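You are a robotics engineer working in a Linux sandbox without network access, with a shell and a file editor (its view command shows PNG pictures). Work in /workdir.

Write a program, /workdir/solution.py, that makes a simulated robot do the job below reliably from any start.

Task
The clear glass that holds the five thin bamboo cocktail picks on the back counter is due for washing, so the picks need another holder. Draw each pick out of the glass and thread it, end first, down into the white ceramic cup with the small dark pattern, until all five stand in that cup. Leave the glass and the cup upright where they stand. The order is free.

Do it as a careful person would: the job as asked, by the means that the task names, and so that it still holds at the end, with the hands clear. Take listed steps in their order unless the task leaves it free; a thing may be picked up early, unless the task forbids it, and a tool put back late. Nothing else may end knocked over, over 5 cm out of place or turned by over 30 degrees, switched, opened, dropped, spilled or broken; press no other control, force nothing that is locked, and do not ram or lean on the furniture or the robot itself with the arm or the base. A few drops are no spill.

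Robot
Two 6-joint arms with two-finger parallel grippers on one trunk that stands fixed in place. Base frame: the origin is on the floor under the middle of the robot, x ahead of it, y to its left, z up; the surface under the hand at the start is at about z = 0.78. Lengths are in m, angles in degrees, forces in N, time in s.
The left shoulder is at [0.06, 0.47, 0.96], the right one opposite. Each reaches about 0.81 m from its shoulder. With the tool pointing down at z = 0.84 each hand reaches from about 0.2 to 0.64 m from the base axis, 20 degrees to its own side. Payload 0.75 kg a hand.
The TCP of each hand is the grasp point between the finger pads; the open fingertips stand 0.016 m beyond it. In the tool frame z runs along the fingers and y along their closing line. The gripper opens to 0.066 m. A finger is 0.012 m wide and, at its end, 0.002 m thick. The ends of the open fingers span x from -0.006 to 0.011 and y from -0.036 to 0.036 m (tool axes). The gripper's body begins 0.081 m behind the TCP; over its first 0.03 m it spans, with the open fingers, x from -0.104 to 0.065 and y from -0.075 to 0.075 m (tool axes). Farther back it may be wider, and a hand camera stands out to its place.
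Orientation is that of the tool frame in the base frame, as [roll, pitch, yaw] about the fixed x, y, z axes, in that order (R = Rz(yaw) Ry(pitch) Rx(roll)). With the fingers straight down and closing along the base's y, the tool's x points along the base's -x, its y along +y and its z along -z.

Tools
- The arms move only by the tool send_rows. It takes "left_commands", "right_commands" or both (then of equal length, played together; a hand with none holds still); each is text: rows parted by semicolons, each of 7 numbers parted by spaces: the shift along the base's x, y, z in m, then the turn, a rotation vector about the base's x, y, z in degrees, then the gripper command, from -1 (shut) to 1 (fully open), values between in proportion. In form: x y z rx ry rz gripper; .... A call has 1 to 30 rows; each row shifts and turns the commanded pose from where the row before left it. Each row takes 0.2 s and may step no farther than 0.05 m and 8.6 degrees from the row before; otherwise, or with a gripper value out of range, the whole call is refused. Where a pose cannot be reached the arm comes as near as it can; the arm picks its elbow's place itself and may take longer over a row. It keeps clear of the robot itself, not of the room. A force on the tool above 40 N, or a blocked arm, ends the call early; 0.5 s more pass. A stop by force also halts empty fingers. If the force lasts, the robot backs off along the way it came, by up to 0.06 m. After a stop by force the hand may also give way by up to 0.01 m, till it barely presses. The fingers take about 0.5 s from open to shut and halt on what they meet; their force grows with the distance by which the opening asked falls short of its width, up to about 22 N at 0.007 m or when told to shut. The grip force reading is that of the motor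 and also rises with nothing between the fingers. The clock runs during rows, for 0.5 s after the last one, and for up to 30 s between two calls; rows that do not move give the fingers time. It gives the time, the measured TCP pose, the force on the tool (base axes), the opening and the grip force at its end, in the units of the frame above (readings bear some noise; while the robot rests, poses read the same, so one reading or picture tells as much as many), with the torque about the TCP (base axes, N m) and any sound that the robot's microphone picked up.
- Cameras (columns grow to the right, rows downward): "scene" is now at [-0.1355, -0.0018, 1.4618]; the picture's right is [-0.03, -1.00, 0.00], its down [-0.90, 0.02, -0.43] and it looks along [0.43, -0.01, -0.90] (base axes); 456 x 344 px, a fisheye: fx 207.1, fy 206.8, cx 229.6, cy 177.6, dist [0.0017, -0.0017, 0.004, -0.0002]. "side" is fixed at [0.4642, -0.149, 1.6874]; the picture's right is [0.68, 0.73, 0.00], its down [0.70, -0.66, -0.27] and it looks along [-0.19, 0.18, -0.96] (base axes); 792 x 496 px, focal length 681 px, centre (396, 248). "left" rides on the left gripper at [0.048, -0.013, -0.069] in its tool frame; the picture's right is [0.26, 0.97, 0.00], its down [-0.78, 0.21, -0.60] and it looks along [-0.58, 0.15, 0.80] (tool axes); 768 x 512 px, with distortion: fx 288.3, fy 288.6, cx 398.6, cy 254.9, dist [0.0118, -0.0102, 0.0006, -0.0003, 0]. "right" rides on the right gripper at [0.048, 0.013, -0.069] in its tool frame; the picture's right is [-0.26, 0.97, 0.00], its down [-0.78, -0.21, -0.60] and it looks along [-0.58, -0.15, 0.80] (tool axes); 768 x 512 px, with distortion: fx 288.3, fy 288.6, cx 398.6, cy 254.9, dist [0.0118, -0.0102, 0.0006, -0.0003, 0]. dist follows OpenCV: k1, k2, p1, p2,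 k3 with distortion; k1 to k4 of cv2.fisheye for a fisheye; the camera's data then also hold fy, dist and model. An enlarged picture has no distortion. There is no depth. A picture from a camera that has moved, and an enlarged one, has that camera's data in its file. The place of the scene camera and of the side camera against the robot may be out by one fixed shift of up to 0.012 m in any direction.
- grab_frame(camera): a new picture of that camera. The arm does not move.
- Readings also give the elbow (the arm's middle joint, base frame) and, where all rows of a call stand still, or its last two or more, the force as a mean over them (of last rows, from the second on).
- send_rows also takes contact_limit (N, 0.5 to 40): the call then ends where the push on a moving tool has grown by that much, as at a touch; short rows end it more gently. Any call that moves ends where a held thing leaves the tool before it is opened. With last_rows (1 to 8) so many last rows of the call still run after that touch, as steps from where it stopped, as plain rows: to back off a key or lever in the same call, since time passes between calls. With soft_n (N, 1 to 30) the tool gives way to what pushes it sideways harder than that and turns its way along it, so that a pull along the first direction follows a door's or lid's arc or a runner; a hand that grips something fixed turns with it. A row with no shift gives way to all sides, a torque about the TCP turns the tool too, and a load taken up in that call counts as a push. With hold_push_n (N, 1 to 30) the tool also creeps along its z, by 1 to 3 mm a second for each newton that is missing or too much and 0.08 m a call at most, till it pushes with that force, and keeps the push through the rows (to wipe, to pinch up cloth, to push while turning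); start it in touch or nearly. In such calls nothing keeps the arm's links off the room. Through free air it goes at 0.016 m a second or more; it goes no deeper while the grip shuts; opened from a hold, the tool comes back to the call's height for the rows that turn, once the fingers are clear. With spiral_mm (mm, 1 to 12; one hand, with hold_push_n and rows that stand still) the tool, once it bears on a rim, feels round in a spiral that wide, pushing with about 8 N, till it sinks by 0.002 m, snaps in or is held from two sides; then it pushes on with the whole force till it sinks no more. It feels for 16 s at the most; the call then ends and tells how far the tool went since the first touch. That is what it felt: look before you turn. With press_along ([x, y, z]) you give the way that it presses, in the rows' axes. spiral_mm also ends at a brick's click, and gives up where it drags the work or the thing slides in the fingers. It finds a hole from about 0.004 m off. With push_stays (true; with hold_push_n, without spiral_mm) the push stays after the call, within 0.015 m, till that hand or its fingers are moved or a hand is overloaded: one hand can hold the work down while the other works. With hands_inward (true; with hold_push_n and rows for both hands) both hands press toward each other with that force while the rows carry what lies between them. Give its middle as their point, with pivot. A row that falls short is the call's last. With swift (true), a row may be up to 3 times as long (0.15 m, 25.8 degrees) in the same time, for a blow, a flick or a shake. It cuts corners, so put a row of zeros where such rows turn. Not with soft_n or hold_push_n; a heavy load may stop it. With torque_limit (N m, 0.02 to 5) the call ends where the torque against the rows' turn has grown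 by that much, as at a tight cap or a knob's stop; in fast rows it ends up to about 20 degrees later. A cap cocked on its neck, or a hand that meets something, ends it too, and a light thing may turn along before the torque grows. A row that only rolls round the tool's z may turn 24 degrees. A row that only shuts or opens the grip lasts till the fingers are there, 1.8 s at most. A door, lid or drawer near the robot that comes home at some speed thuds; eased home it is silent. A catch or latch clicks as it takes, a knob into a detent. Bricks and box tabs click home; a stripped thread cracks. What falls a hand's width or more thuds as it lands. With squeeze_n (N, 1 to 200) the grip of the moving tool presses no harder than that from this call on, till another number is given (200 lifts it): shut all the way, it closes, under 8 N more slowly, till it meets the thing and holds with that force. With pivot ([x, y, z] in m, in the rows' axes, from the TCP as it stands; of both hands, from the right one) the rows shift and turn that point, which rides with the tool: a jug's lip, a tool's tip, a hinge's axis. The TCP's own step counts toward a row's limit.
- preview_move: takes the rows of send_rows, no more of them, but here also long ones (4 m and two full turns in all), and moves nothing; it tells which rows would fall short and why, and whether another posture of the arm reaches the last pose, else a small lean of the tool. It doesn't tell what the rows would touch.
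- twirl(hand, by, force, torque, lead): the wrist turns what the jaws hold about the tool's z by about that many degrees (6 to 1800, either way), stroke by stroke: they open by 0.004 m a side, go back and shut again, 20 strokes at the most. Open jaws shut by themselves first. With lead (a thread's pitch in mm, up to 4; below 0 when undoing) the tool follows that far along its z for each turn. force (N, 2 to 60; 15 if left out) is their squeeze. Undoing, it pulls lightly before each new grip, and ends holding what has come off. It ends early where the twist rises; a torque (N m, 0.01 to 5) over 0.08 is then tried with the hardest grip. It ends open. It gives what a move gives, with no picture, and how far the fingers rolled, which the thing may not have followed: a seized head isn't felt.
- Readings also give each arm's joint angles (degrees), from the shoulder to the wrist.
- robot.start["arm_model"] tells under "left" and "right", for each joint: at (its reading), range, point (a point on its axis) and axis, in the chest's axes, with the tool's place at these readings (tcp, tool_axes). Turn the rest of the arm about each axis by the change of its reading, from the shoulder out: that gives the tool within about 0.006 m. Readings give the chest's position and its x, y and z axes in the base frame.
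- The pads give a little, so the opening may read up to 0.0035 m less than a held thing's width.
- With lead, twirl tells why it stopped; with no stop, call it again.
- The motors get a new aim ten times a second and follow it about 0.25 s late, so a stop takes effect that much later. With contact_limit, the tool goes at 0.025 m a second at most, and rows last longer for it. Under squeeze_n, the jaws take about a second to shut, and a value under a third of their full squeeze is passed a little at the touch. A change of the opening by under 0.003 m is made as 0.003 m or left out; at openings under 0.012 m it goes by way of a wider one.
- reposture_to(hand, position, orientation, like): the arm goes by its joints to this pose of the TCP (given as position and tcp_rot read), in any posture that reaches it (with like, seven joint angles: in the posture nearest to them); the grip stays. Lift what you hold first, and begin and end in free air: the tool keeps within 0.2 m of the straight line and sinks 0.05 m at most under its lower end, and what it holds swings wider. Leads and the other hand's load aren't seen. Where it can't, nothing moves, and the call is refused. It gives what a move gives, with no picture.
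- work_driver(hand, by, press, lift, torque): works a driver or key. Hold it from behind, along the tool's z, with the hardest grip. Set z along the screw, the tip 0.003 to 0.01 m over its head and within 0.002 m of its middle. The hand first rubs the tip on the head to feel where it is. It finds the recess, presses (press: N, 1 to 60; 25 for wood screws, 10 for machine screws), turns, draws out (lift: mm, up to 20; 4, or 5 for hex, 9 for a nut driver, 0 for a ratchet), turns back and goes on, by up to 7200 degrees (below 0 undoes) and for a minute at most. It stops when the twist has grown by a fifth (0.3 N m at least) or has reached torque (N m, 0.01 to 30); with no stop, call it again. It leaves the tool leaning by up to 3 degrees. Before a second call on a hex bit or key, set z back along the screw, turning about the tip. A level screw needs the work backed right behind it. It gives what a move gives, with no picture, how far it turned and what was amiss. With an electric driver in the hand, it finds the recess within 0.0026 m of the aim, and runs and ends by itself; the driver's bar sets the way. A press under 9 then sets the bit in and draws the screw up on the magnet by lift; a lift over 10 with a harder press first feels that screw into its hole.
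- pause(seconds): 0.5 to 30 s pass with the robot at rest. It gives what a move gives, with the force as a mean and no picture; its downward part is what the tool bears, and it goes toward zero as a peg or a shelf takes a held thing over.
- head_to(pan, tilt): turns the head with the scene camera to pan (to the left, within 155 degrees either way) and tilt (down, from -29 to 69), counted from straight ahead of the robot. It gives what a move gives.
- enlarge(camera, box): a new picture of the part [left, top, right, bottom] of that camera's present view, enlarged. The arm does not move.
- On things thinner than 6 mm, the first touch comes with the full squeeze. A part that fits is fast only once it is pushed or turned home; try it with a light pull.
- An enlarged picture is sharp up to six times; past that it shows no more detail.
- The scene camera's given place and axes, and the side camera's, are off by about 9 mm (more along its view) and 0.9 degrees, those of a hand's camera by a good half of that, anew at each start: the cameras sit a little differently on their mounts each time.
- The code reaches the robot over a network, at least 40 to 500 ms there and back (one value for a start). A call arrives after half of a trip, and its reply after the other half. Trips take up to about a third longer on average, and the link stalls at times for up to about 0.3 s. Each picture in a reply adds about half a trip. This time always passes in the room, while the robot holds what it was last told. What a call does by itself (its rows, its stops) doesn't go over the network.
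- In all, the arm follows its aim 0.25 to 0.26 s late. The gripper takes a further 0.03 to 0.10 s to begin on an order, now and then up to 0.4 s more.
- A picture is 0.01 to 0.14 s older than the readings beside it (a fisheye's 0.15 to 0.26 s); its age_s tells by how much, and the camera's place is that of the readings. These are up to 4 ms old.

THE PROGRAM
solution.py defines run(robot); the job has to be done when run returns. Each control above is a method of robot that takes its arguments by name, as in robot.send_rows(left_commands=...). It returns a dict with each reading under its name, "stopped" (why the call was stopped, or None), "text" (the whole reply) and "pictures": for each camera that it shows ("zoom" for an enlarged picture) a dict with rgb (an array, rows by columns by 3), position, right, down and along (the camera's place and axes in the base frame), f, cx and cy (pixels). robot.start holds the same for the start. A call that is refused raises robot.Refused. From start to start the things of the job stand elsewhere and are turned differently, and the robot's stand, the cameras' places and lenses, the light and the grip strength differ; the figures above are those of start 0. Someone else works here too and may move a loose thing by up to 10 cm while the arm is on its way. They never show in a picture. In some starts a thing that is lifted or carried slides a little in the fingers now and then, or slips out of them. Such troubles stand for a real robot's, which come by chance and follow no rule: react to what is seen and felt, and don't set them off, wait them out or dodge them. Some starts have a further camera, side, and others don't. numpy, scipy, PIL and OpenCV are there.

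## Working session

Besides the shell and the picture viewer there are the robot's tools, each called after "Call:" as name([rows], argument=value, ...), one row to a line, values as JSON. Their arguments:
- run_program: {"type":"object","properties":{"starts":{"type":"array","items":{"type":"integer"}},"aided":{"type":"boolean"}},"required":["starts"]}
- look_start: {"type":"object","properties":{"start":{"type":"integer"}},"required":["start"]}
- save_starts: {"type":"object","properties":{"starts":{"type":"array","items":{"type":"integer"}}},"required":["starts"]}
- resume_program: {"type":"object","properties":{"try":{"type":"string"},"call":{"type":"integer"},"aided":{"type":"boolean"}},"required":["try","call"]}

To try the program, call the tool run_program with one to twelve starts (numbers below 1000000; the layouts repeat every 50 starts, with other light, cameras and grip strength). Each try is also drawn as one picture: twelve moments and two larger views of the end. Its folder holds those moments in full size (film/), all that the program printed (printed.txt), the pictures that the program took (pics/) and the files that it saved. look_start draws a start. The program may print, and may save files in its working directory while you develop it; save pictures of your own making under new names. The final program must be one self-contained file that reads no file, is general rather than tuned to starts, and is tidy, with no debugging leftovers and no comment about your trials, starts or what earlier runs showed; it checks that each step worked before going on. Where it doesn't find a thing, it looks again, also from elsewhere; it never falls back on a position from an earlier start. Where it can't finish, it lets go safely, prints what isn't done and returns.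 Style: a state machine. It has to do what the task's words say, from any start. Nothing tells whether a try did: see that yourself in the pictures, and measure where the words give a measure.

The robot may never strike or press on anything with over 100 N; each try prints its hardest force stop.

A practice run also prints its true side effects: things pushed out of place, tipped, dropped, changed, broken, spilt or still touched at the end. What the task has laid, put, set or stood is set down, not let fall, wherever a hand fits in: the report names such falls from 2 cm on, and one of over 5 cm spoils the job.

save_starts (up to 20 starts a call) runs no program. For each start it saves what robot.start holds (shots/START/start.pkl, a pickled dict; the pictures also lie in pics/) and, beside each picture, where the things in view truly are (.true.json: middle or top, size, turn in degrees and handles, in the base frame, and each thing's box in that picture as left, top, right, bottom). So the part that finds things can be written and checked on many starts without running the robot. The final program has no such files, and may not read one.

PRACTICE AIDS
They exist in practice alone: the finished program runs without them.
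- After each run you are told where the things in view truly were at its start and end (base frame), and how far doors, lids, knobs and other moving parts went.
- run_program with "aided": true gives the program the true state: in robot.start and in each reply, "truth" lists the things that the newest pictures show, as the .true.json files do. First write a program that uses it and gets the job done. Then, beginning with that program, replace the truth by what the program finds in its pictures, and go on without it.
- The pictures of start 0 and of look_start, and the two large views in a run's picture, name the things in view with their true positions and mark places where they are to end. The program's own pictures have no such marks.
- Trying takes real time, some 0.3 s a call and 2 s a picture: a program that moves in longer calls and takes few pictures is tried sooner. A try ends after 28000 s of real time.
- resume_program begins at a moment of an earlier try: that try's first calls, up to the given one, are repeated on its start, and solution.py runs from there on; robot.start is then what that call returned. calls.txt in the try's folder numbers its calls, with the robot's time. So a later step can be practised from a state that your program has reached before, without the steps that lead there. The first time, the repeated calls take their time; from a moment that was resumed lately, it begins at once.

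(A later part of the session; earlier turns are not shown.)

```bash
cd /workdir && cat src/a_head.py src/b_vision.py
```

```text
"""Moves five bamboo picks from a clear glass into a white cup.

Every hand picture is first located against the counter's pattern as the head
camera sees it, because the joint readings alone are some degrees off. The picks
are then found as thin wooden bars that agree with all pictures at once.
"""
import copy

import cv2
import numpy as np
from numpy.lib.stride_tricks import sliding_window_view
from scipy.ndimage import map_coordinates
from scipy.optimize import least_squares
from scipy.spatial.transform import Rotation

UP = np.array([0.0, 0.0, 1.0])
PICKS = 5
COUNTER_Z = 0.78
MIDDLE = np.array([0.41, -0.01, COUNTER_Z])     # of the counter in front of the robot
FLOOR_Z = 0.788                 # inner bottom of the glass and of the cup
RIM_Z = 0.885                   # rim of both
CUP_RADIUS, GLASS_RADIUS = 0.041, 0.036
LENGTH, WIDTH, THICKNESS = 0.14, 0.007, 0.003
LYING_Z = COUNTER_Z + THICKNESS / 2
FINGER_END = 0.016              # along the tool's z
PAD = np.array([0.004, 0.0, 0.004])     # middle of the pads in the tool frame


# ---------------------------------------------------------------- geometry

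def norm(v):
    return np.linalg.norm(v, axis=-1)


def unit(v):
    return v / (norm(v)[..., None] + 1e-12)


def flat(v):
    return v * np.array([1.0, 1.0, 0.0])


def turn(vector):
    return Rotation.from_rotvec(vector).as_matrix()


def turn_of(matrix):
    return Rotation.from_matrix(matrix).as_rotvec()


def difference(pose, start):
    """The shift and the rotation vector that lead from the start to the pose."""
    return np.r_[pose[0] - start[0], turn_of(pose[1] @ start[1].T)]


def shifted(pose, change):
    return pose[0] + change[:3], turn(change[3:]) @ pose[1]


def subdivide(path, metres, degrees):
    """Poses along the path, no farther apart than given, without its first one."""
    poses = []
    for start, end in zip(path, path[1:]):
        change = difference(end, start)
        count = int(max(norm(change[:3]) / metres, np.degrees(norm(change[3:])) / degrees)) + 1
        poses += [shifted(start, change * k / count) for k in range(1, count + 1)]
    return poses


def solve(slopes, error):
    return np.linalg.solve(slopes.T @ slopes + 1e-5 * np.eye(6), slopes.T @ error)


def circle(centre, radius, count=36):
    a = np.linspace(0, 2 * np.pi, count, endpoint=False)
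    return centre + radius * np.column_stack([np.cos(a), np.sin(a), 0 * a])


def lattice(*axes):
    """All combinations of the values along the axes, as an array of points."""
    return np.stack(np.meshgrid(*axes, indexing="ij"), -1)


class Pick:
    """A flat bar: its lower end, its direction and the direction of its width."""

    def __init__(self, foot, axis, wide=(1.0, 0.3, 0.1)):
        self.foot, self.axis = foot, unit(axis)
        self.thin = unit(np.cross(self.axis, wide))
        self.wide = np.cross(self.thin, self.axis)
        self.top = foot + LENGTH * self.axis
        self.stands, self.lies = self.axis[2] > 0.75, self.top[2] < COUNTER_Z + 0.02

    def points(self, count=29):
        return np.linspace(self.foot, self.top, count)

    def corners(self):
        steps = lattice([0, LENGTH], [-WIDTH / 2, WIDTH / 2], [-THICKNESS / 2, THICKNESS / 2])
        return self.foot + steps.reshape(-1, 3) @ [self.axis, self.wide, self.thin]

    def at_height(self, z):
        return self.foot + self.axis * (z - self.foot[2]) / max(self.axis[2], 0.1)

    def either_way(self):
        """The pick with each end as its top that could be taken for one."""
        return [self, Pick(self.top, -self.axis, self.wide)] if self.axis[2] < 0.2 else [self]

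    def carried_by(self, pose):
        """This pick, given in the tool frame, in the base frame."""
        return Pick(pose[0] + pose[1] @ self.foot, pose[1] @ self.axis, pose[1] @ self.wide)

    def seen_from(self, pose):
        """This pick in the tool frame."""
        return self.carried_by((-pose[1].T @ pose[0], pose[1].T))

    def varied(self, x):
        """The pick with its foot shifted, its top shifted across it, and rolled."""
        axis = self.top + x[3] * self.wide + x[4] * self.thin - self.foot - x[:3]
        return Pick(self.foot + x[:3], axis, np.cos(x[5]) * self.wide + np.sin(x[5]) * self.thin)


# ---------------------------------------------------------------- pictures

def blur(image, sigma):
    return cv2.GaussianBlur(image, (0, 0), sigma)


def grow(mask, pixels):
    kernel = cv2.getStructuringElement(cv2.MORPH_ELLIPSE, (2 * pixels + 1, 2 * pixels + 1))
    return cv2.dilate(mask.astype(np.uint8), kernel) > 0


class View:
    """A picture without distortion, with its camera's place and axes."""

    def __init__(self, picture):
        self.focal = np.array([picture["f"], picture.get("fy", picture["f"])])
        self.centre = np.array([picture["cx"], picture["cy"]])
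        self.place = np.array(picture["position"], float)
        self.axes = turn(turn_of(np.column_stack([picture[k] for k in ("right", "down", "along")])))
        rgb = picture["rgb"]
        if "dist" in picture:
            lens = np.vstack([np.column_stack([np.diag(self.focal), self.centre]), UP])
            rgb = cv2.undistort(rgb, lens, np.array(picture["dist"], float))
        rgb = rgb.astype(np.float32)
        r, g, b = cv2.split(blur(rgb, 0.7))
        orange = np.minimum((g - b) / (g + b + 20), 3 * (r - g) / (r + g + 20))
        self.wood = orange - 0.185 - 0.4 * np.median(orange)
        self.yellow = (np.minimum(r, g) - b) / (np.median(g) + 60)
        self.light = np.log(rgb.mean(2) + 8)
        self.white = np.log(b + 8)
        self.hidden = np.zeros(self.wood.shape, bool)

    def for_fallen(self):
        """This view with thin yellow stripes as its wood: a pick that is lit on its face looks pale."""
        view, size = copy.copy(self), int(0.016 * self.focal[0] / (self.place[2] - COUNTER_Z))
        view.wood = cv2.morphologyEx(self.yellow, cv2.MORPH_TOPHAT, np.ones((size, size), np.uint8)) - 0.13
        return view

    def nudge(self, change):
        self.axes, self.place = turn(change[:3]) @ self.axes, self.place + change[3:]

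    def project(self, points):
        local = (points - self.place) @ self.axes
        return local[..., :2] / np.maximum(local[..., 2:], 1e-3) * self.focal + self.centre

    def rays(self, pixels):
        local = np.column_stack([(pixels - self.centre) / self.focal, np.ones(len(pixels))])
        return unit(local @ self.axes.T)

    def sample(self, image, points):
        """The image's values at a two-dimensional array of points; 0 outside it."""
        pixels = self.project(points).astype(np.float32)
        return cv2.remap(image.astype(np.float32), pixels, None, cv2.INTER_LINEAR)

    def cover(self, points):
        """The mask of the pixels inside the points' outline."""
        pixels = np.clip(self.project(points), -4000, 4000).round().astype(np.int32)
        mask = np.zeros(self.wood.shape, np.uint8)
        return cv2.fillConvexPoly(mask, cv2.convexHull(pixels), 1) > 0


WIDE, NARROW = (0.06, 0.015, 0.005), (0.01, 0.005)      # how far off a view is sought, step by step


class Counter:
    """The counter's pattern seen from above; it tells where a hand camera truly is."""

    CELL, PATCH = 0.00125, 16
    GRID = lattice(np.arange(0.15, 0.8, CELL), np.arange(-0.36, 0.34, CELL), [COUNTER_Z])[:, :, 0]

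    def __init__(self, head_view):
        self.pattern, self.seen = self.from_above(head_view)

    def from_above(self, view):
        light = view.sample(view.light, self.GRID)
        fine = blur(light, 0.8) - blur(light, 4)
        fine /= np.sqrt(blur(fine * fine, 4)) + 0.02
        ray = self.GRID - view.place
        sharp = norm(ray) ** 2 / -ray[..., 2] / view.focal[0] < 0.0035
        seen = sharp & (view.sample(~view.hidden, self.GRID) > 0.9)
        return fine * seen, seen

    def matches(self, view, reach):
        """The places of patches in the view, and their likeness to the pattern at each offset."""
        pattern, seen = self.from_above(view)
        h, r = self.PATCH, int(reach / self.CELL)
        whole = ~grow(~(seen & self.seen), h - 2)
        padded = np.pad(self.pattern, r)
        corners = 12 * np.argwhere(whole[:-2 * h:12, :-2 * h:12] & whole[h:-h:12, h:-h:12])
        likeness = [cv2.matchTemplate(padded[i:i + 2 * (h + r) + 1, j:j + 2 * (h + r) + 1],
                                      pattern[i:i + 2 * h + 1, j:j + 2 * h + 1], cv2.TM_CCORR_NORMED) for i, j in corners]
        return self.GRID[tuple(corners.T + h)], np.maximum(np.reshape(likeness, (-1, 2 * r + 1, 2 * r + 1)), 0) ** 2

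    def slopes(self, view, places):
        """By how many cells the places slide over the counter as the view's camera turns and shifts."""
        ray = places - view.place
        slide = np.eye(3)[:2] - (ray[:, :2] / ray[:, 2:])[:, :, None] * UP
        return np.concatenate([np.cross(ray[:, None], slide), slide], 2) / self.CELL

    @staticmethod
    def climb(likeness, slopes, guesses, steps):
        """Moves guesses uphill on the patches' likeness, dropping the worse half each time; gives the best."""
        maps = likeness, *np.gradient(likeness, axis=(1, 2))
        squares = np.einsum("nij,nik->njk", slopes, slopes)
        for _ in range(steps):
            cells = np.einsum("nij,mj->imn", slopes, guesses) + likeness.shape[1] // 2
            where = [np.broadcast_to(np.arange(len(slopes)), cells.shape[1:]), *cells]
            height, *rise = (map_coordinates(m, where, order=1) for m in maps)
            pull = np.einsum("nij,imn->mj", slopes, np.array(rise)) - guesses
            stiffness = 0.5 * np.tensordot(height, squares, 1) + np.eye(guesses.shape[1])
            better = np.argsort(0.5 * norm(guesses) ** 2 - height.sum(1))[:max(len(guesses) // 2, 8)]
            guesses = (guesses + np.linalg.solve(stiffness, pull[..., None])[..., 0])[better]
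        return guesses[0]

    def shift(self, view, reach):
        """Moves the view's camera to where its patches are most like the pattern."""
        places, likeness = self.matches(view, reach)
        if len(places) < 20:
            return
        scale = reach * np.repeat([1.0, 0.3], 3)
        slopes, size = self.slopes(view, places) * scale, likeness.shape[1]
        peaks = np.column_stack(np.divmod(likeness.reshape(len(places), -1).argmax(1), size)) - size // 2
        odds = likeness.max((1, 2)) + 1e-6
        trios = np.random.default_rng(0).choice(len(places), (400, 3), p=odds / odds.sum())
        rows = slopes[trios].reshape(-1, 6, 6)
        guesses = np.linalg.solve(rows.transpose(0, 2, 1) @ rows + np.eye(6), rows.transpose(0, 2, 1) @ peaks[trios].reshape(-1, 6, 1))
        view.nudge(scale * self.climb(likeness, slopes, np.vstack([np.zeros(6), guesses[..., 0]]), 14))

    def locate(self, view, reaches):
        """Corrects the view's camera; gives how alike the two patterns then are."""
        for reach in reaches:
            self.shift(view, reach)
        pattern, seen = self.from_above(view)
        weight = (seen & self.seen) * np.minimum(0.3 / norm(self.GRID - view.place), 1) ** 3
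        mine, theirs = (np.sum(weight * p * p) + 1 for p in (pattern, self.pattern))
        return np.sum(weight * pattern * self.pattern) / np.sqrt(mine * theirs)

    def level(self, head, views):
        """Corrects the head camera's own tilt from located hand views."""
        scale = np.r_[np.tile(np.repeat([0.05, 0.02], 3), len(views)), np.repeat([0.01, 0.005], 3)]
        slopes, likeness = [], []
        for k, view in enumerate(views):
            places, alike = self.matches(view, 0.005)
            rows = np.zeros((len(places), 2, len(scale)))
            rows[..., 6 * k:6 * k + 6], rows[..., -6:] = self.slopes(view, places), -self.slopes(head, places)
            slopes.append(rows * scale)
            likeness.append(alike)
        changes = scale * self.climb(np.vstack(likeness), np.vstack(slopes), 0 * scale[None], 30)
        for view, change in zip(views + [head], changes.reshape(-1, 6)):
            view.nudge(change)
        self.pattern, self.seen = self.from_above(head)


def finger_edges(width, side):
    """Outer edge, end and inner edge of a finger in the tool frame, each as two points."""
    front, back = np.array([0.0095, 0.0012, FINGER_END]), np.array([-0.0003, 0.0, FINGER_END])
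    edges = [[front + [0.0062, 0.0126, -0.03], front], [front * [1, 0, 1], back], [back, back + [-0.0045, 0, -0.03]]]
    return (np.array(edges) + [0, width / 2, 0]) * [1, side, 1]


def find_mount(views, width, place, axes):
    """The camera's place in the tool frame at which the dark fingers' outlines fit the pictures."""
    view = View.__new__(View)
    view.focal, view.centre, view.place, view.axes = views[0].focal, views[0].centre, place, axes
    light = blur(np.mean([v.light for v in views], 0), 1.0)
    points, outward = [], []
    for side in (-1, 1):
        for (a, b), count in zip(finger_edges(width, side), (24, 12, 20)):
            along = unit(view.project(b) - view.project(a))
            points += list(np.linspace(a, b, count))
            outward += [side * np.array([-along[1], along[0]])] * count
    best = np.zeros(3)
    for step, count in ((0.001, 15), (0.0003, 5)):
        span = step * np.arange(-count, count + 1)
        shifts = best + lattice(span, span, span).reshape(-1, 3)
        pixels = view.project(np.array(points) - shifts[:, None])
        outside, inside = (cv2.remap(light, (pixels + gap * np.array(outward)).astype(np.float32), None, cv2.INTER_LINEAR)
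                           for gap in (2, -2))
        fit = np.tanh((outside - inside) / 0.4).mean(1)
        best = shifts[fit.argmax()]
    return place + best


# ---------------------------------------------------------------- the cup and the picks

AREA_X, AREA_Y, AREA_CELL = (0.14, 0.68), (-0.28, 0.28), 0.00125
AREA = lattice(np.arange(*AREA_X, AREA_CELL), np.arange(*AREA_Y, AREA_CELL), [0.0])[:, :, 0]


def find_cup(view):
    """The middle of the cup's rim, a thin white ring, or None."""
    span = AREA_CELL * np.arange(-40, 41)
    x, y = np.meshgrid(span, span)
    radius, sector = np.hypot(x, y), np.round(np.arctan2(y, x) * 8 / np.pi) % 16
    white = view.sample(view.white, AREA + RIM_Z * UP) - np.median(view.white)
    bare = 1.001 - view.sample(grow(view.wood > 0, 1), AREA + RIM_Z * UP)
    score = 0
    for k in range(16):
        arcs = [((np.abs(radius - r) < 0.0018) & (sector == k)).astype(np.float32) for r in (0.032, 0.0388, 0.045)]
        inside, rim, outside = (cv2.filter2D(white * bare, -1, arc) / cv2.filter2D(bare, -1, arc) for arc in arcs)
        score = score + np.tanh(10 * (rim - np.maximum(inside, outside))) * (rim > 0.3) / 16
    return AREA.reshape(-1, 3)[score.argmax()] + RIM_Z * UP if score.max() > 0.52 else None


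def behind_wall(cup, place, points):
    """Whether the cup's wall stands between the place and each of the points."""
    low = points[..., 2:] < RIM_Z
    start = (points - cup)[..., :2]
    way = (place - points)[..., :2] * low * (RIM_Z - points[..., 2:]) / (place[2] - points[..., 2:] + 1e-9)
    share = np.clip(-(start * way).sum(-1) / ((way * way).sum(-1) + 1e-12), 0, 1)
    return low[..., 0] & (norm(start + share[..., None] * way) < CUP_RADIUS + 0.002) \
        & (np.maximum(norm(start), norm(start + way)) > CUP_RADIUS - 0.006)


class Witness:
    """Tells of points: 1 for wood, -2 for none, and 0 where fingers, glare or the cup may hide it."""

    def __init__(self, view, cup):
        self.view, self.cup = view, cup
        self.body = view.cover(np.vstack([circle(cup, CUP_RADIUS), circle(flat(cup) + COUNTER_Z * UP, CUP_RADIUS)]))
        glare = grow(view.white > np.median(view.white) + 0.8, 1) & ~self.body
        self.votes = np.where(grow(view.wood > 0, 2), 1.0, np.where(view.hidden | glare, 0.0, -2.0))

    def visible(self, points):
        near = self.view.sample(self.body, points) > 0
        near[near] = behind_wall(self.cup, self.view.place, points[near])
        return ~near

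    def ask(self, points):
        return self.view.sample(self.votes, points) * self.visible(points)


def breadth(pick, view):
    """The direction across the pick as the view sees it, and half the pick's breadth that way."""
    across = unit(np.cross(pick.axis, pick.foot - view.place))
    return across, WIDTH / 2 * abs(across @ pick.wide) + THICKNESS / 2 * abs(across @ pick.thin)


def side_points(pick, others, view, reach):
    """Where the wood ends on either side of the pick, unless another pick ends there."""
    across, half = breadth(pick, view)
    sides = np.repeat([-1, 1], 24)
    middles = np.tile(pick.points(26)[1:-1], (2, 1))
    offsets = half + np.linspace(-reach, reach, 21)
    lines = middles[:, None] + (sides[:, None] * offsets)[..., None] * across
    wood = view.sample(view.wood, lines)
    ends = (wood[:, :-1] > 0) & (wood[:, 1:] < 0) & (view.sample(view.hidden, lines)[:, 1:] == 0)
    row = np.nonzero(ends.any(1))[0]
    k = (ends[row] / (1 + np.abs(np.arange(20) - 9.5))).argmax(1)
    share = (wood[row, k] / (wood[row, k] - wood[row, k + 1]))[:, None]
    points, sides = lines[row, k] * (1 - share) + lines[row, k + 1] * share, sides[row]
    for other in others:
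        same_way = sides * np.sign(breadth(other, view)[0] @ across)
        mine = np.abs(overhang(pick, view, points, sides)) < np.abs(overhang(other, view, points, same_way))
        pixels, (foot, top) = view.project(points), view.project(np.array([other.foot, other.top]))
        mine |= ((pixels - foot) @ (top - foot) < 0) | ((pixels - top) @ (top - foot) > 0)
        points, sides = points[mine], sides[mine]
    return points, sides


def overhang(pick, view, points, sides):
    """How many pixels the points seem to lie outside the given sides of the pick."""
    across, half = breadth(pick, view)
    rays, to_foot = unit(points - view.place), pick.foot - view.place
    onward = np.cross(across, pick.axis)
    return (sides * (rays @ across) - half * (rays @ onward) / (to_foot @ onward)) * view.focal[0] - 0.2


def fit_pick(pick, others, views, reaches=(0.003, 0.0015), foot_spread=(0.02, 0.02, 0.0001)):
    """The pick laid onto the wooden edges beside it."""
    spread = np.array([*foot_spread, 0.02, 0.02, 10.0])
    for reach in reaches:
        edges = [side_points(pick, others, view, reach) for view in views]

        def misfit(x):
            varied = pick.varied(x * spread)
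            return np.concatenate([x] + [overhang(varied, view, *edge) for view, edge in zip(views, edges)])

        fits = [least_squares(misfit, np.r_[np.zeros(5), roll], loss="cauchy", f_scale=300 * reach, max_nfev=8)
                for roll in ((0, 0.08, 0.16, 0.24) if reach > 0.002 else (0,))]
        pick = pick.varied(min(fits, key=lambda fit: fit.cost).x * spread)
    return pick


def fit_picks(picks, views):
    picks = list(picks)
    for k in 2 * list(range(len(picks))):
        picks[k] = fit_pick(picks[k], picks[:k] + picks[k + 1:], views)
    return picks


def standing_lines(witnesses, cup):
    """Feet and directions of lines from a vessel's bottom to above its rim that look wooden."""
    heights = np.linspace(FLOOR_Z + 0.02, RIM_Z + 0.012, 10)
    volume = np.array([sum(w.ask(AREA + z * UP) for w in witnesses) for z in heights])
    tops = 2 * np.argwhere(volume[-1, ::2, ::2] >= 1.5)
    tops = tops[np.argsort(-volume[-1][tuple(tops.T)])[:400]]
    span = np.arange(-70, 71, 2)
    steps = lattice(span, span).reshape(-1, 2)
    steps = steps[norm(steps) <= 70]
    share = (heights[-1] - heights) / (heights[-1] - FLOOR_Z)
    paths = np.round(steps[:, None] * share[:, None]).astype(int) + 70
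    volume = np.pad(volume, ((0, 0), (70, 70), (70, 70)), constant_values=-9)
    feet, axes = [], []
    for i, j in tops:
        score = volume[np.arange(len(heights)), i + paths[..., 0], j + paths[..., 1]].mean(1)
        at_foot, at_rim = (norm((AREA[i, j] - cup)[:2] + AREA_CELL * steps * part) < CUP_RADIUS - 0.002 for part in (1, 0.11))
        score[at_foot != at_rim] = -99
        for k in np.argsort(-score)[:25]:
            foot = AREA[i, j] + [*(AREA_CELL * steps[k]), FLOOR_Z]
            feet.append(foot)
            axes.append(AREA[i, j] + heights[-1] * UP - foot)
    return np.reshape(feet, (-1, 3)), unit(np.reshape(axes, (-1, 3)))


def find_picks(views, cup):
    """The standing picks: lines are taken one by one for as long as they explain more wood."""
    witnesses = [Witness(view, cup) for view in views]
    feet, axes = standing_lines(witnesses, cup)
    if not len(feet):
        return []
    lines = feet[:, None] + axes[:, None] * np.linspace(0.02, LENGTH - 0.004, 24)[:, None]
    against = sum(np.minimum(w.ask(lines), 0) for w in witnesses).mean(1)

    def new_wood(points, known):
        share = []
        for view, witness in zip(views, witnesses):
            wood = view.wood > 0
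            for pick in known:
                wood &= ~grow(view.cover(pick.corners()), 2)
            share.append((view.sample(wood, points) * witness.visible(points)).mean(1))
        return np.sum(share, 0)

    picks = []
    for _ in range(PICKS + 2):
        gain = new_wood(lines, picks) + against
        best = gain.argmax()
        if gain[best] < 0.3:
            break
        picks.append(fit_pick(Pick(feet[best], axes[best]), [], views))
        against[best] = -9
    picks = fit_picks(picks, views)
    while picks:
        own = [new_wood(p.points()[None, 4:], [q for q in picks if q is not p])[0] for p in picks]
        if min(own) > 0.3 and len(picks) <= PICKS:
            break
        picks.pop(int(np.argmin(own)))
    return picks


def find_fallen(views, cup, glass, known):
    """A pick that lies on the counter or rests on a vessel, seen beside the known ones, or None."""
    witnesses = [Witness(view.for_fallen(), cup) for view in views]
    for witness in witnesses:
        for pick in known:
            witness.votes[grow(witness.view.cover(pick.corners()), 4)] = 0
    layers = AREA[::2, ::2] + np.arange(LYING_Z, RIM_Z + 0.04, 0.004)[:, None, None, None] * UP
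    points = np.vstack([layer[sum(w.ask(layer) for w in witnesses) > 1.5] for layer in layers])
    if len(points) < 20:
        return None
    starts, ends = points[np.random.default_rng(0).integers(len(points), size=(2, 4000))]
    axes = unit(ends - starts) * np.where(ends[:, 2:] < starts[:, 2:], -1, 1)
    lines = starts[:, None] + axes[:, None] * np.arange(-70, 70)[:, None] * LENGTH / 70
    score = sliding_window_view(sum(w.ask(lines) for w in witnesses), 70, axis=1).mean(2)
    feet, tops = lines[:, :71], lines[:, 69:]
    gap = sliding_window_view(np.minimum(norm(flat(lines - cup)), norm(flat(lines - glass))), 70, axis=1).min(2)
    rests = (feet[..., 2] > COUNTER_Z - 0.004) & (gap < np.where(tops[..., 2] < COUNTER_Z + 0.025, 0.2, 0.05))
    score *= rests & (norm(ends - starts) > 0.03)[:, None]
    best, first = np.unravel_index(score.argmax(), score.shape)
    return fit_fallen(Pick(feet[best, first], axes[best]), views, cup) if score.max() > 1.8 else None


def fit_fallen(pick, views, cup):
    """The pick laid along the middle of the stripes near it, by a narrowing random search."""
    witnesses = [Witness(view.for_fallen(), cup) for view in views]
    for witness in witnesses:
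        view = witness.view
        stripes = np.where(view.hidden, 0.3, view.wood > 0).astype(np.float32)
        witness.votes = blur(stripes, 0.0025 * view.focal[0] / norm(pick.top - view.place)) - 0.3
    ends, random = np.array([pick.foot, pick.top]), np.random.default_rng(0)
    for spread in np.geomspace(0.004, 0.0005, 10):
        trials = ends + random.normal(0, spread, (600, 2, 3))
        trials[..., 2] = np.maximum(trials[..., 2], LYING_Z)
        middles, axes = trials.mean(1), unit(trials[:, 1] - trials[:, 0])
        lines = middles[:, None] + axes[:, None] * np.linspace(-LENGTH / 2, LENGTH / 2, 70)[:, None]
        score = sum(w.ask(lines) for w in witnesses).mean(1)
        ends = lines[np.argsort(-score)[:20]][:, [0, -1]].mean(0)
    return Pick(ends[0], ends[1] - ends[0], np.cross(UP, ends[1] - ends[0]) + 1e-6)


def align(view, picks):
    """Shifts the view's camera by the few millimetres that lay the picks' upper parts onto wood."""
    span = 0.0005 * np.arange(-14, 15)
    shifts = lattice(span, span, [0]).reshape(-1, 3)
    points = np.vstack([pick.points()[12:] for pick in picks])
    votes = blur(np.where(view.hidden, 0.5, view.wood > 0).astype(np.float32), 3) - 0.5
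    score = view.sample(votes, points - shifts[:, None]).mean(1) - 15 * norm(shifts)
    view.place = view.place + shifts[score.argmax()]


def confirms(view, picks, cup):
    """Whether the view shows the picks' upper halves where they are thought to be."""
    votes = Witness(view, cup).ask(np.array([pick.points()[14:-1] for pick in picks]))
    return (votes > 0.5).sum() > 3 * (votes < -0.5).sum() + 2


def find_held(expected, pose, views, before):
    """The pick in the fingers, which may have turned or slid since it was taken, or None."""
    place, axes = pose
    hanging = (place + axes @ PAD - expected.foot) @ expected.axis
    options = lattice(np.arange(-60, 61) * 0.015, np.arange(-2, 3) * 0.012, np.arange(-2, 3) * 0.002)
    swing, lean, along = options.reshape(-1, 3).T[..., None]
    forward = np.cross(axes[:, 1], expected.axis)
    downward = unit(-expected.axis + np.tan(swing) * forward + lean * axes[:, 1])
    starts = expected.foot + hanging * expected.axis + along * forward
    lengths = np.arange(0.02, 0.165, 0.002)
    lines = starts[:, None] + downward[:, None] * lengths[:, None]
    feet = lines[:, 31:-4]
    score = -0.2 * np.log1p(norm(feet - expected.foot) / 0.003) - 20 * np.abs(along) - 4 * np.abs(lean)
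    score -= 40 * np.maximum(hanging - lengths[31:-4], 0)       # a pick slides down, hardly up
    on_pick, past_foot = np.repeat([0.06, 0.2, 0], [27, 4, 5]), np.repeat([0, 0.2], [32, 4])
    for view, unknown in zip(views, (views[0].hidden, grow(before.wood > 0, 3))):
        wood = grow(view.wood > 0, 1)
        for agrees, weights in ((wood, on_pick), (~wood, past_foot)):
            votes = view.sample(blur((agrees - 0.85) * ~unknown, 1.0), lines)
            score += sliding_window_view(votes, len(weights), axis=1) @ weights
    best, end = np.unravel_index(score.argmax(), score.shape)
    seen = max(view.sample(view.wood > 0, lines[None, best, :end + 31]).mean() for view in views)
    return Pick(feet[best, end], -downward[best], expected.wide) if seen > 0.4 else None
```

```bash
cd /workdir && cat src/c_arm.py src/d_plan.py
```

```text
# ---------------------------------------------------------------- the arms

GENTLE, FIRM = 6, 200           # limits of the squeeze, N
FREE_Z = 1.0                    # a hand above this touches nothing


def tool_axes(closing, line, angle):
    """Tool axes that close across a line, with the fingers at an angle to its downward way."""
    along = np.sin(angle)[..., None] * np.cross(closing, line) - np.cos(angle)[..., None] * line
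    return np.stack([np.cross(closing, along), closing + 0 * along, along], -1)


class Arm:
    """Moves one arm. A pose is (place, axes) of the TCP, as the cameras see it."""

    JOINTS = [0, 1, 3, 4, 5, 6]
    FRICTION_LAG = np.radians([0.14, 0.98, 0.58, 0.05, 0.15, 0.15])
    DRIFT = np.repeat([0.03, 0.15, 0.03], [6, 3, 7])    # of the faults, from one view to the next
    WRIST, REACH = 0.2, 0.585           # TCP to wrist, and the farthest wrist from the shoulder

    def __init__(self, robot, hand):
        self.robot, self.hand = robot, hand
        model, chest = robot.start["arm_model"][hand], np.array(robot.start["chest position"])
        self.zero = np.radians(model["at"])[self.JOINTS]
        self.pivots = np.array(model["point"])[self.JOINTS] + chest
        self.hinges = unit(np.array(model["axis"])[self.JOINTS])
        self.tool = np.array(model["tcp"]) + chest, turn(turn_of(np.transpose(model["tool_axes"])))
        self.shoulder = self.pivots[1]
        self.take(robot.start)
        self.aim, self.opening, self.squeeze = self.reading, self.width, FIRM
        self.sag, self.way = np.zeros(6), np.zeros(6)
        self.forget()
        view, (place, axes) = View(robot.start["pictures"][hand]), self.reading
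        self.camera = axes.T @ (view.place - place), axes.T @ view.axes

    def take(self, reply):
        axes = Rotation.from_euler("xyz", reply[self.hand + "_tcp_rot"], degrees=True).as_matrix()
        self.reading = np.array(reply[self.hand + "_position"]), axes
        self.angles = np.radians(reply[self.hand + "_joint angles"])[self.JOINTS]
        self.width = reply[self.hand + "_width"]

    @property
    def pose(self):
        return shifted(self.reading, self.error(self.angles))

    def error(self, angles):
        """From the reading to the true pose, at these joint angles."""
        return self.effects(angles) @ self.faults

    def effects(self, angles):
        """What typical faults do to the pose: of each joint, the stand, the camera and the scale."""
        (place, axes), slopes = self.forward(angles)
        return np.column_stack([0.04 * slopes, 0.012 * np.eye(6, 3), np.kron(np.diag([0.003, 0.01]), axes),
                                np.r_[0.02 * (place - MIDDLE), 0, 0, 0]])

    def forget(self):
        self.faults, self.doubt = np.zeros(16), np.eye(16)

    def set_camera(self, view):
        """Puts the view's camera where the arm believes it, and masks the fingers in it."""
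        place, axes = self.pose
        view.place, view.axes = place + axes @ self.camera[0], axes @ self.camera[1]
        view.hidden = self.fingers_in(view)
        view.posture = self.reading, self.angles

    def learn_from(self, view):
        """Updates the faults, as a Kalman filter, with a located view of the hand's camera."""
        reading, angles = view.posture
        axes = view.axes @ self.camera[1].T
        seen = difference((view.place - axes @ self.camera[0], axes), reading)
        effects, doubt = self.effects(angles), self.doubt + np.diag(self.DRIFT ** 2)
        noise = np.diag(np.repeat([0.0008, 0.003], 3) ** 2)
        gain = doubt @ effects.T @ np.linalg.inv(effects @ doubt @ effects.T + noise)
        self.faults = self.faults + gain @ (seen - effects @ self.faults)
        self.doubt = doubt - gain @ effects @ doubt

    def fingers_in(self, view):
        place, axes = self.pose
        mask = False
        for side in (-1, 1):
            (outer, front), _, (back, inner) = finger_edges(self.width, side)
            roots = [front + 2.2 * (outer - front), back + 2.2 * (inner - back)]
            points = np.array([front, back, *roots, roots[0] + [0, 0.08 * side, 0]])
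            mask = mask | view.cover(place + points @ axes.T)
        return grow(mask, 4)

    def heading(self, point):
        return unit(flat(point - self.shoulder))

    def pose_at(self, place, lean, yaw=0.0):
        """The pose whose fingers lean away from the shoulder, with the camera beneath."""
        closing = turn(np.radians(yaw) * UP) @ np.cross(UP, self.heading(place))
        return self.within_reach(place, tool_axes(closing, UP, np.radians(lean)), place)

    def looking_at(self, point, lean, yaw):
        """A pose whose camera sees the point clear of the fingers and of the picture's edge."""
        axes = tool_axes(turn(np.radians(yaw) * UP) @ np.cross(UP, self.heading(point)), UP, np.radians(lean))
        return self.within_reach(point - axes @ (self.camera[0] + [-0.055, 0, 0.265]), axes, point)

    def stretch(self, place, axes):
        error = self.error(self.angles)
        return norm(place - error[:3] - self.WRIST * axes[..., 2] @ turn(error[3:]) - self.shoulder)

    def within_reach(self, place, axes, pivot):
        """The pose, pitched about the pivot by as much as the arm's length asks for."""
        hinge = np.cross(self.heading(place), UP)
        for angle in np.radians(np.arange(45)):
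            pitch = turn(angle * hinge)
            pose = pivot + pitch @ (place - pivot), pitch @ axes
            if self.stretch(*pose) < self.REACH:
                break
        return pose

    def forward(self, angles):
        """The tool's pose at these joint angles, and how it changes with them."""
        axes, shift, hinges, pivots = np.eye(3), np.zeros(3), [], []
        for hinge, pivot, step in zip(self.hinges, self.pivots, turn(self.hinges * (angles - self.zero)[:, None])):
            hinges.append(axes @ hinge)
            pivots.append(axes @ pivot + shift)
            axes, shift = axes @ step, shift + axes @ (pivot - step @ pivot)
        place = axes @ self.tool[0] + shift
        return (place, axes @ self.tool[1]), np.hstack([np.cross(hinges, place - pivots), hinges]).T

    def inverse(self, pose, angles):
        for _ in range(12):
            reached, slopes = self.forward(angles)
            error = difference(pose, reached)
            if np.abs(error).max() < 1e-5:
                break
            angles = angles + np.clip(solve(slopes, error), -0.3, 0.3)
        return angles, slopes

    def send(self, steps, **options):
        """Plays the steps as rows; false if the robot stopped early or fell short."""
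        grip = np.clip(self.opening / 0.033 - 1, -1, 1)
        for k in range(0, len(steps), 30):
            rows = [" ".join("%.5f" % v for v in (*step[:3], *np.degrees(step[3:]), grip)) for step in steps[k:k + 30]]
            reply = self.robot.send_rows(squeeze_n=self.squeeze, **options, **{self.hand + "_commands": "; ".join(rows)})
            self.take(reply)
            if reply["stopped"] or "out of reach" in reply["text"]:
                self.aim, self.way = self.reading, np.zeros(6)
                return False
        return True

    def grip(self, opening):
        """Sets the fingers, and gives them time while they are still far from there."""
        self.opening = opening
        for _ in range(3):
            self.send([np.zeros(6)] * 3)
            if abs(self.width - opening) < 0.008:
                break

    def touch_down(self):
        """Creeps along the fingers until their ends bear lightly on something."""
        self.send([np.zeros(6)] * 12, hold_push_n=2)
        self.aim = self.reading

    def move(self, *path, step=0.04):
        """Goes through the poses, aiming ahead of friction and sag; false if stopped or held up."""
        angles = turned_at = self.inverse(self.reading, self.angles)[0]
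        steps = []
        for pose in subdivide([self.pose, *path], step, 6.0):
            for _ in range(2):
                reading = shifted(pose, -self.error(angles))
                angles, slopes = self.inverse(reading, angles)
            moves = np.abs(angles - turned_at) > np.radians(0.12)
            self.way = np.where(moves, np.sign(angles - turned_at), self.way)
            turned_at = np.where(moves, angles, turned_at)
            lead = slopes @ (self.FRICTION_LAG * self.way - self.sag)
            for aim in subdivide([self.aim, shifted(reading, lead)], 0.049, 8.4):
                steps.append(difference(aim, self.aim))
                self.aim = aim
        if not self.send(steps + [np.zeros(6)]) or FREE_Z > self.pose[0][2] > path[-1][0][2] + 0.014:
            return False
        lag = solve(self.inverse(self.reading, self.angles)[1], difference(self.reading, self.aim))
        self.sag += 0.6 * np.clip(lag + self.FRICTION_LAG * self.way - self.sag, -0.03, 0.03)
        return True


# ---------------------------------------------------------------- planning

GRASP_OPENING, RELEASE_OPENING = 0.018, 0.014
RELEASE_Z = FLOOR_Z + 0.005     # of a pick's foot
TRAVEL_Z = 0.946                # what travels stays above the picks' tops


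def clearance(places, axes, points, opening):
    """The least distance from the gripper, with the gap between its fingers, to points and counter."""
    x, y, z = np.moveaxis((points - places[:, None]) @ axes, -1, 0)
    back = np.maximum(FINGER_END - z, 0)
    fingers = np.max([z - FINGER_END, x - 0.010 - 0.2 * back, -x - 0.001 - 0.15 * back,
                      0.92 * (np.abs(y) - opening / 2 - 0.002 - 0.42 * back)], 0)
    body = np.max([z + 0.081, x - 0.065, -x - 0.104, np.abs(y) - 0.075], 0)
    camera = np.sqrt((x - 0.055) ** 2 + np.maximum(np.abs(y) - 0.013, 0) ** 2 + (z + 0.078) ** 2) - 0.028
    gaps = np.min([fingers, body - 0.005, camera - 0.003], 0).min(1)
    return np.minimum(gaps, underside(places, axes) - COUNTER_Z - 0.005)


def underside(places, axes):
    """The height of the lowest corner of the gripper's body."""
    corners = lattice([-0.104, 0.075], [-0.075, 0.075], [-0.078]).reshape(-1, 3)
    return places[:, 2] + (axes[:, 2] @ corners.T).min(1)


def obstacles(picks, cup, glass):
    """Points on the picks and on the walls of both vessels."""
    walls = [circle(centre - depth * UP, radius - taper * depth, 24)
             for centre, radius, taper in ((cup, CUP_RADIUS - 0.002, 0), (glass, GLASS_RADIUS - 0.002, 0.08))
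             for depth in (0.002, 0.025, 0.05, 0.075, 0.1)]
    return np.vstack(walls + [pick.points(36)[12 * pick.stands:] for pick in picks])


def crowding(gap):
    """The cost of a small or missing gap."""
    return np.maximum(0.009 - gap, 0) * 700 + np.maximum(0.003 - gap, 0) * 3000


def awkwardness(arm, places, axes):
    """The cost of a stretched arm, of a hand turned out of the arm's plane, and of a low one."""
    stretch = arm.stretch(places, axes)
    yaw = np.degrees(np.arccos(np.clip((axes[..., 1] * np.cross(UP, arm.heading(places))).sum(-1), -1, 1)))
    unfit = (stretch > arm.REACH) | (yaw > 140) | (axes[..., 2, 2] > 0.2)
    low = np.clip(0.93 - underside(places, axes), 0, 0.03)
    return np.maximum(stretch - 0.565, 0) * 100 + np.minimum(yaw / 30, (yaw / 30) ** 2) + low * 200 + 1000 * unfit


def grasp_pose(pick, axes, depth):
    """The pose with the pick between the pads, a little off the wall that it leans on, or between the fingertips if it lies."""
    outward = unit(flat(pick.axis)) * pick.stands
    line = unit(pick.axis + outward * max(0.07 - 0.22 * norm(flat(pick.axis)), 0))
    closing = unit(axes[..., 1] - (axes[..., 1] @ line)[..., None] * line)
    axes = turn(np.cross(axes[..., 1], closing)) @ axes
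    place = pick.top - np.multiply.outer(depth, pick.axis) - 0.002 * closing * (closing @ outward)[..., None]
    return place - axes @ ([PAD[0], 0, FINGER_END] if pick.lies else PAD), axes


def plan_grasp(arm, pick, others, cup, glass):
    """The cheapest way for the arm to take the pick: cost, tool axes and depth below its top."""
    depths = [0.014, 0.009, 0.004] if pick.stands else [0.014, 0.024, 0.034]
    angles = np.arange(5, 60 if pick.stands else 86, 4)
    spin, angle, depth = lattice(np.radians(np.arange(0, 360, 10)), np.radians(angles), depths).reshape(-1, 3).T
    closing = np.outer(np.cos(spin), pick.thin) + np.outer(np.sin(spin), pick.wide)
    places, axes = grasp_pose(pick, tool_axes(closing, pick.axis, angle), depth)
    needed = 4 + np.degrees(np.arcsin(np.clip((norm(flat(cup - arm.shoulder)) - 0.565) / arm.WRIST, 0, 1)))
    cost = awkwardness(arm, places, axes) + np.abs(0.014 - depth) * 500
    cost += np.abs(np.degrees(angle) - max(needed, 18)) / 8 + max(needed - 25, 0) / 4
    cost += 300 * np.abs(closing[:, 2]) if pick.lies else 2 * np.sin(2 * spin) ** 2 + 3 * np.sin(spin) ** 2
    cost += 1000 * (underside(places, axes) < COUNTER_Z + 0.012) + 1000 * (axes[:, 2, 2] > -0.3)
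    best = np.argsort(cost)[:400]
    cost[best] += crowding(clearance(places[best], axes[best], obstacles(others, cup, glass), GRASP_OPENING))
    best = best[cost[best].argmin()]
    return cost[best], axes[best], depth[best]


def drawing_path(arm, pick):
    """Poses that take the held pick off the rim and straight out of the glass, or up from where it lies."""
    place, axes = arm.pose
    if not pick.stands:
        return [arm.within_reach(p, axes, p) for p in np.linspace(place, flat(place) + (TRAVEL_Z + 0.13) * UP, 7)[1:]]
    first = 0.025 * pick.axis - 0.007 * unit(flat(pick.axis))
    onward = UP + flat(pick.axis) * (0.6 if pick.axis[2] < 0.96 else -0.2)
    path = []
    for rise in np.linspace(0, TRAVEL_Z - pick.foot[2] - first[2], 6):
        lifted = Pick(pick.foot + first + rise * onward, pick.axis)
        path.append(arm.within_reach(place + first + rise * onward, axes, gate(lifted)))
    return path


def gate(pick):
    """Where the pick passes the rims' height, or its foot once that is higher."""
    return pick.at_height(max(RIM_Z, pick.foot[2]))


def plan_threading(arm, held, others, cup, glass):
    """The pose in which the held pick stands on a free side of the cup, leaning outward."""
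    bearing, yaw = np.radians(lattice(np.arange(0, 360, 10), np.arange(-180, 180, 10)).reshape(-1, 2).T)
    outward = np.column_stack([np.cos(bearing), np.sin(bearing), 0 * bearing])
    feet = flat(cup) + 0.015 * outward + RELEASE_Z * UP
    lines = unit(cup + 0.025 * outward - feet)
    closing = unit(np.cross(lines, turn(yaw[:, None] * UP) @ arm.heading(cup)))
    gripped = unit(np.array([0, 1, 0]) - held.axis[1] * held.axis)
    axes = tool_axes(closing, lines, 0 * yaw) @ tool_axes(gripped, held.axis, np.zeros(())).T
    places = feet - axes @ held.foot
    cost = awkwardness(arm, places, axes)
    for other in others:
        gaps = norm(np.cross(other.points()[:, None] - feet, lines))
        cost += crowding(gaps.min(0) - 0.005) * 0.5 + np.maximum(0.05 - gaps[-1], 0) * 60
    best = np.argsort(cost)[:400]
    cost[best] += crowding(clearance(places[best], axes[best], obstacles(others, cup, glass), RELEASE_OPENING) - 0.003)
    best = best[cost[best].argmin()]
    return places[best], axes[best]


def threading_path(arm, held, goal):
    """Poses that lead the held pick's foot down through the cup's middle and then out to the goal."""
    stood = held.carried_by(goal)
    path = []
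    for z in np.r_[np.linspace(TRAVEL_Z, RELEASE_Z + 0.05, 5), RELEASE_Z + 0.015, RELEASE_Z]:
        inward = np.interp(z - RELEASE_Z, [0.015, 0.05], [0, 0.012])
        foot = stood.at_height(z) - inward * unit(flat(stood.axis))
        path.append(arm.within_reach(goal[0] + foot - stood.foot, goal[1], gate(Pick(foot, stood.axis))))
    return path
```

```bash
cd /workdir && cat src/e_job.py
```

```text
# ---------------------------------------------------------------- the job

class Job:
    """A state machine: each state is a method that gives the next state, or None at the end."""

    HEAD_BOX = [165, 105, 295, 235]
    SAFE_Z = 1.03

    def __init__(self, robot):
        self.robot = robot
        self.arms = [Arm(robot, hand) for hand in ("left", "right")]
        self.arm = self.counter = self.head_camera = self.cup = self.glass = None
        self.views, self.picks = [], []
        self.target = self.grasp = self.held = self.goal = None
        self.placed = self.rounds = self.doubts = self.tries = 0
        self.trouble = None

    def run(self):
        state = self.set_up
        while state:
            try:
                state = state()
            except self.robot.Refused as refusal:
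                state = self.finish if self.trouble else self.give_up
                self.trouble = "the robot refused a call (%s)" % refusal

    # Helpers

    def head_view(self):
        view = View(self.robot.enlarge(camera="scene", box=self.HEAD_BOX)["pictures"]["zoom"])
        if self.head_camera:
            view.place, view.axes = self.head_camera
        return view

    def hand_picture(self, arm):
        return View(self.robot.grab_frame(camera=arm.hand)["pictures"][arm.hand])

    def locate(self, arm, view, reaches, landmarks=()):
        """Finds the hand's true pose from its view of the counter and of known picks; false if it won't fit."""
        arm.set_camera(view)
        if self.counter.locate(view, reaches) < (0.2 if reaches is WIDE else 0.12):
            arm.set_camera(view)
            return False
        if landmarks:
            align(view, landmarks)
        arm.learn_from(view)
        return True

    def hand_view(self, arm, landmarks=()):
        view = self.hand_picture(arm)
        self.locate(arm, view, NARROW, landmarks)
        return view

    def look_around(self, arm):
        """Takes pictures of the glass and of the cup, from other sides after each doubt."""
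        lean, yaw = ((0, 0), (-8, 25), (8, -25))[self.doubts % 3]
        for thing, more in ((self.glass, 20), (self.cup, 10)):
            arm.move(arm.looking_at(flat(MIDDLE if thing is None else thing) + 0.86 * UP, lean + more, yaw))
            yield self.hand_picture(arm)
        self.park(arm)

    def rise(self, arm):
        """Backs the hand out along its fingers and lifts it, if it is low."""
        place, axes = arm.pose
        if place[2] < FREE_Z:
            out = place - 0.05 * axes[:, 2]
            above = flat(out) + max(out[2], self.SAFE_Z) * UP
            arm.move(arm.within_reach(out, axes, out), arm.within_reach(above, axes, above), step=0.02)

    def park(self, arm):
        self.rise(arm)
        arm.opening = 0.066
        arm.move(arm.pose_at(np.array([0.32, 0.36 * np.sign(arm.shoulder[1]), 1.1]), 12))

    def in_cup(self, pick):
        return pick.stands and norm(flat(pick.at_height(RIM_Z - 0.015) - self.cup)) < CUP_RADIUS

    def in_glass(self):
        return [pick for pick in self.picks if pick.stands and not self.in_cup(pick)]

    def others(self, pick):
        return [other for other in self.picks if other is not pick]

    def let_go(self):
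        self.arm.grip(RELEASE_OPENING)
        self.held = None

    def see_target(self):
        """Refines the target with a close view; false if it or its neighbours are not where they were."""
        bunch = self.in_glass() if self.target.stands else []
        view = self.hand_view(self.arm, bunch)
        far = [v for v in self.views if norm(flat(v.place - view.place)) > 0.09]
        others = self.others(self.target)
        if self.target.stands:
            self.target = fit_pick(self.target, others, [view] + far)
        else:
            self.target, view = fit_fallen(self.target, [view, view] + far, self.cup), view.for_fallen()
        self.picks = others + [self.target]
        return all(confirms(view, picks, self.cup) for picks in ([self.target], bunch) if picks)

    def behind_grasp(self, gap):
        place, axes = grasp_pose(self.target, *self.grasp)
        return self.arm.within_reach(place - gap * axes[:, 2], axes, place)

    def line_up(self, gap, tolerance):
        """Moves and looks until the hand is this far behind its grasp; false if that fails."""
        for _ in range(4):
            if not (self.arm.move(self.behind_grasp(gap + 0.02), self.behind_grasp(gap), step=0.012) and self.see_target()):
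                return False
            place, axes = self.behind_grasp(gap)
            miss = norm((place - self.arm.pose[0]) @ axes / tolerance)
            if miss < 1:
                break
        return miss < 2

    def see_held(self):
        """Measures the held pick and the cup anew; false if the fingers are empty."""
        views = [self.hand_view(self.arm), self.head_view()]
        self.follow_cup(views[1])
        pick = find_held(self.held.carried_by(self.arm.pose), self.arm.pose, views, self.views[-1])
        if pick is not None:
            self.held = pick.seen_from(self.arm.pose)
        return pick is not None or self.arm.width > 0.001

    def follow_cup(self, head):
        """Notes where the cup now stands, with the picks in it, unless it is hidden."""
        cup = find_cup(head)
        if cup is not None:
            self.picks = [Pick(p.foot + cup - self.cup, p.axis, p.wide) if self.in_cup(p) else p for p in self.picks]
            self.cup = cup

    def follow_glass(self):
        """Notes where the clear glass stands, from the picks that lean on its rim."""
        centres = [pick.at_height(RIM_Z) - 0.03 * unit(flat(pick.axis)) for pick in self.in_glass()]
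        if centres:
            centre = np.median(centres, 0)
            if self.glass is None or (norm(centres - centre) < 0.015).sum() > 1:
                self.glass = centre

    # States

    def set_up(self):
        """Clears the head's view, then finds how the cameras truly sit."""
        self.robot.head_to(pan=0, tilt=50)
        for arm in self.arms:
            self.park(arm)
        head = self.head_view()
        self.counter, self.cup = Counter(head), find_cup(head)
        located = {}
        for arm in self.arms:
            views = [View(self.robot.start["pictures"][arm.hand])]
            for view in self.look_around(arm):
                views.append(view)
                arm.camera = find_mount(views, arm.width, *arm.camera), arm.camera[1]
                if self.locate(arm, view, WIDE):
                    located[view] = arm
            arm.forget()
        if len(set(located.values())) < 2 and self.doubts < 2:
            self.doubts += 1
            return self.set_up
        if not located:
            self.trouble = "the hands' cameras could not be matched with the head's, so no pick was moved"
            return self.give_up
        self.counter.level(head, list(located))
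        for view, arm in located.items():
            arm.learn_from(view)
        self.head_camera, self.views, self.doubts = (head.place, head.axes), list(located), 0
        return self.recognise

    def survey(self):
        """Looks at the vessels with both hands, the one that has just worked first."""
        self.views = []
        for arm in sorted(self.arms, key=lambda arm: arm is not self.arm):
            self.rise(arm)
            arm.opening = 0.066
            self.views += [view for view in self.look_around(arm) if self.locate(arm, view, WIDE)]
        return self.recognise

    def recognise(self):
        """Finds the cup and all picks, and decides what is left to do."""
        self.views.append(self.head_view())
        cup = next((cup for cup in map(find_cup, self.views[::-1]) if cup is not None), None)
        self.cup = self.cup if cup is None else cup
        self.picks = [] if cup is None else find_picks(self.views, cup)
        self.follow_glass()
        done = sum(map(self.in_cup, self.picks))
        if cup is not None and self.glass is not None and min(done, self.placed) + len(self.picks) - done < PICKS:
            self.picks += filter(None, [find_fallen(self.views, cup, self.glass, self.picks)])
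        done = sum(map(self.in_cup, self.picks))
        self.rounds += 1
        if PICKS <= done == len(self.picks) and (self.placed >= PICKS or self.doubts > 1):
            return self.finish
        if self.rounds > 25 or self.doubts > 5:
            self.trouble = "only %d of the %d picks are seen to stand in the cup" % (done, PICKS)
            return self.give_up
        return self.choose

    def choose(self):
        """Chooses the arm and the pick that allow the freest grasp, or looks again if there is none."""
        left = [pick for pick in self.picks if not self.in_cup(pick) and self.glass is not None]
        ends = [(end, self.others(pick)) for pick in left for end in pick.either_way()]
        plans = [(plan_grasp(arm, end, others, self.cup, self.glass), arm, end, others)
                 for end, others in ends for arm in self.arms]
        plans = [plan for plan in plans if plan[0][0] < 80]
        if not plans:
            self.doubts += 1
            return self.survey
        (_, *self.grasp), self.arm, self.target, others = min(plans, key=lambda plan: plan[0][0])
        self.picks = others + [self.target]
        return self.approach

    def approach(self):
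        """Lines the fingers up above the pick, then slides them down on either side of it."""
        arm = self.arm
        place, axes = grasp_pose(self.target, *self.grasp)
        gap = max(0.04, (TRAVEL_Z + 0.01 - place[2]) / -axes[2, 2])
        place, axes = self.behind_grasp(gap)
        above = flat(place) + self.SAFE_Z * UP
        arm.opening = GRASP_OPENING
        arm.move(arm.within_reach(above, axes, above))
        if self.line_up(gap, [0.007, 0.005, 0.015]) and self.line_up(0.02 * self.target.lies, [0.0045, 0.003, 0.006]):
            return self.draw
        self.doubts += 1
        return self.survey

    def draw(self):
        """Pinches the pick and draws it out."""
        arm = self.arm
        if self.target.lies:
            arm.touch_down()
        arm.squeeze = FIRM if self.target.lies else GENTLE
        arm.grip(0.0)
        held = self.target.seen_from(arm.pose)
        self.held = Pick(held.foot * [1, 0, 1], held.axis * [1, 0, 1], [1, 0, 0] if arm.width < 0.005 else [0, 1, 0])
        self.picks = self.others(self.target)
        self.tries = 0
        arm.move(*drawing_path(arm, self.held.carried_by(arm.pose)), step=0.02)
        arm.squeeze = FIRM
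        return self.carry

    def carry(self):
        """Brings the pick's foot above the cup, until the pictures show it there."""
        arm = self.arm
        for _ in range(4):
            self.goal = plan_threading(arm, self.held, self.picks, self.cup, self.glass)
            arm.move(threading_path(arm, self.held, self.goal)[0], step=0.025)
            cup, foot = self.cup, self.held.foot
            if not self.see_held():
                self.let_go()
                self.doubts += 1
                return self.survey
            if norm(self.cup - cup) < 0.01 and norm(self.held.foot - foot) < 0.015:
                break
        return self.thread

    def thread(self):
        """Lowers the pick to the cup's bottom, and lets it go only if it got there."""
        arm = self.arm
        self.goal = plan_threading(arm, self.held, self.picks, self.cup, self.glass)
        path = threading_path(arm, self.held, self.goal)
        if arm.move(*path[:-1], step=0.018):
            arm.move(path[-1], step=0.008)
        self.follow_cup(self.head_view())
        pick = self.held.carried_by(arm.pose)
        self.tries += 1
        if self.in_cup(pick) and pick.foot[2] < FLOOR_Z + (0.02 if self.tries == 1 else 0.04):
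            self.let_go()
            self.placed, self.doubts = self.placed + 1, 0
            return self.survey
        arm.move(*[pose for pose in path[::-1] if pose[0][2] > arm.pose[0][2]] or path[:1], step=0.02)
        if self.tries > 5:
            self.trouble = "a pick would not go into the cup; %d of the %d are in it" % (self.placed, PICKS)
            return self.give_up
        return self.carry

    def give_up(self):
        """Stands a held pick back in the glass and takes the hands away."""
        if self.held:
            goal = plan_threading(self.arm, self.held, self.picks, self.glass, self.cup)
            self.arm.move(*threading_path(self.arm, self.held, goal), step=0.015)
            self.let_go()
        for arm in self.arms:
            self.park(arm)
        return self.finish

    def finish(self):
        if self.trouble:
            print("Not done: %s." % self.trouble)
        else:
            print("All %d picks stand in the cup." % PICKS)


def run(robot):
    Job(robot).run()
```

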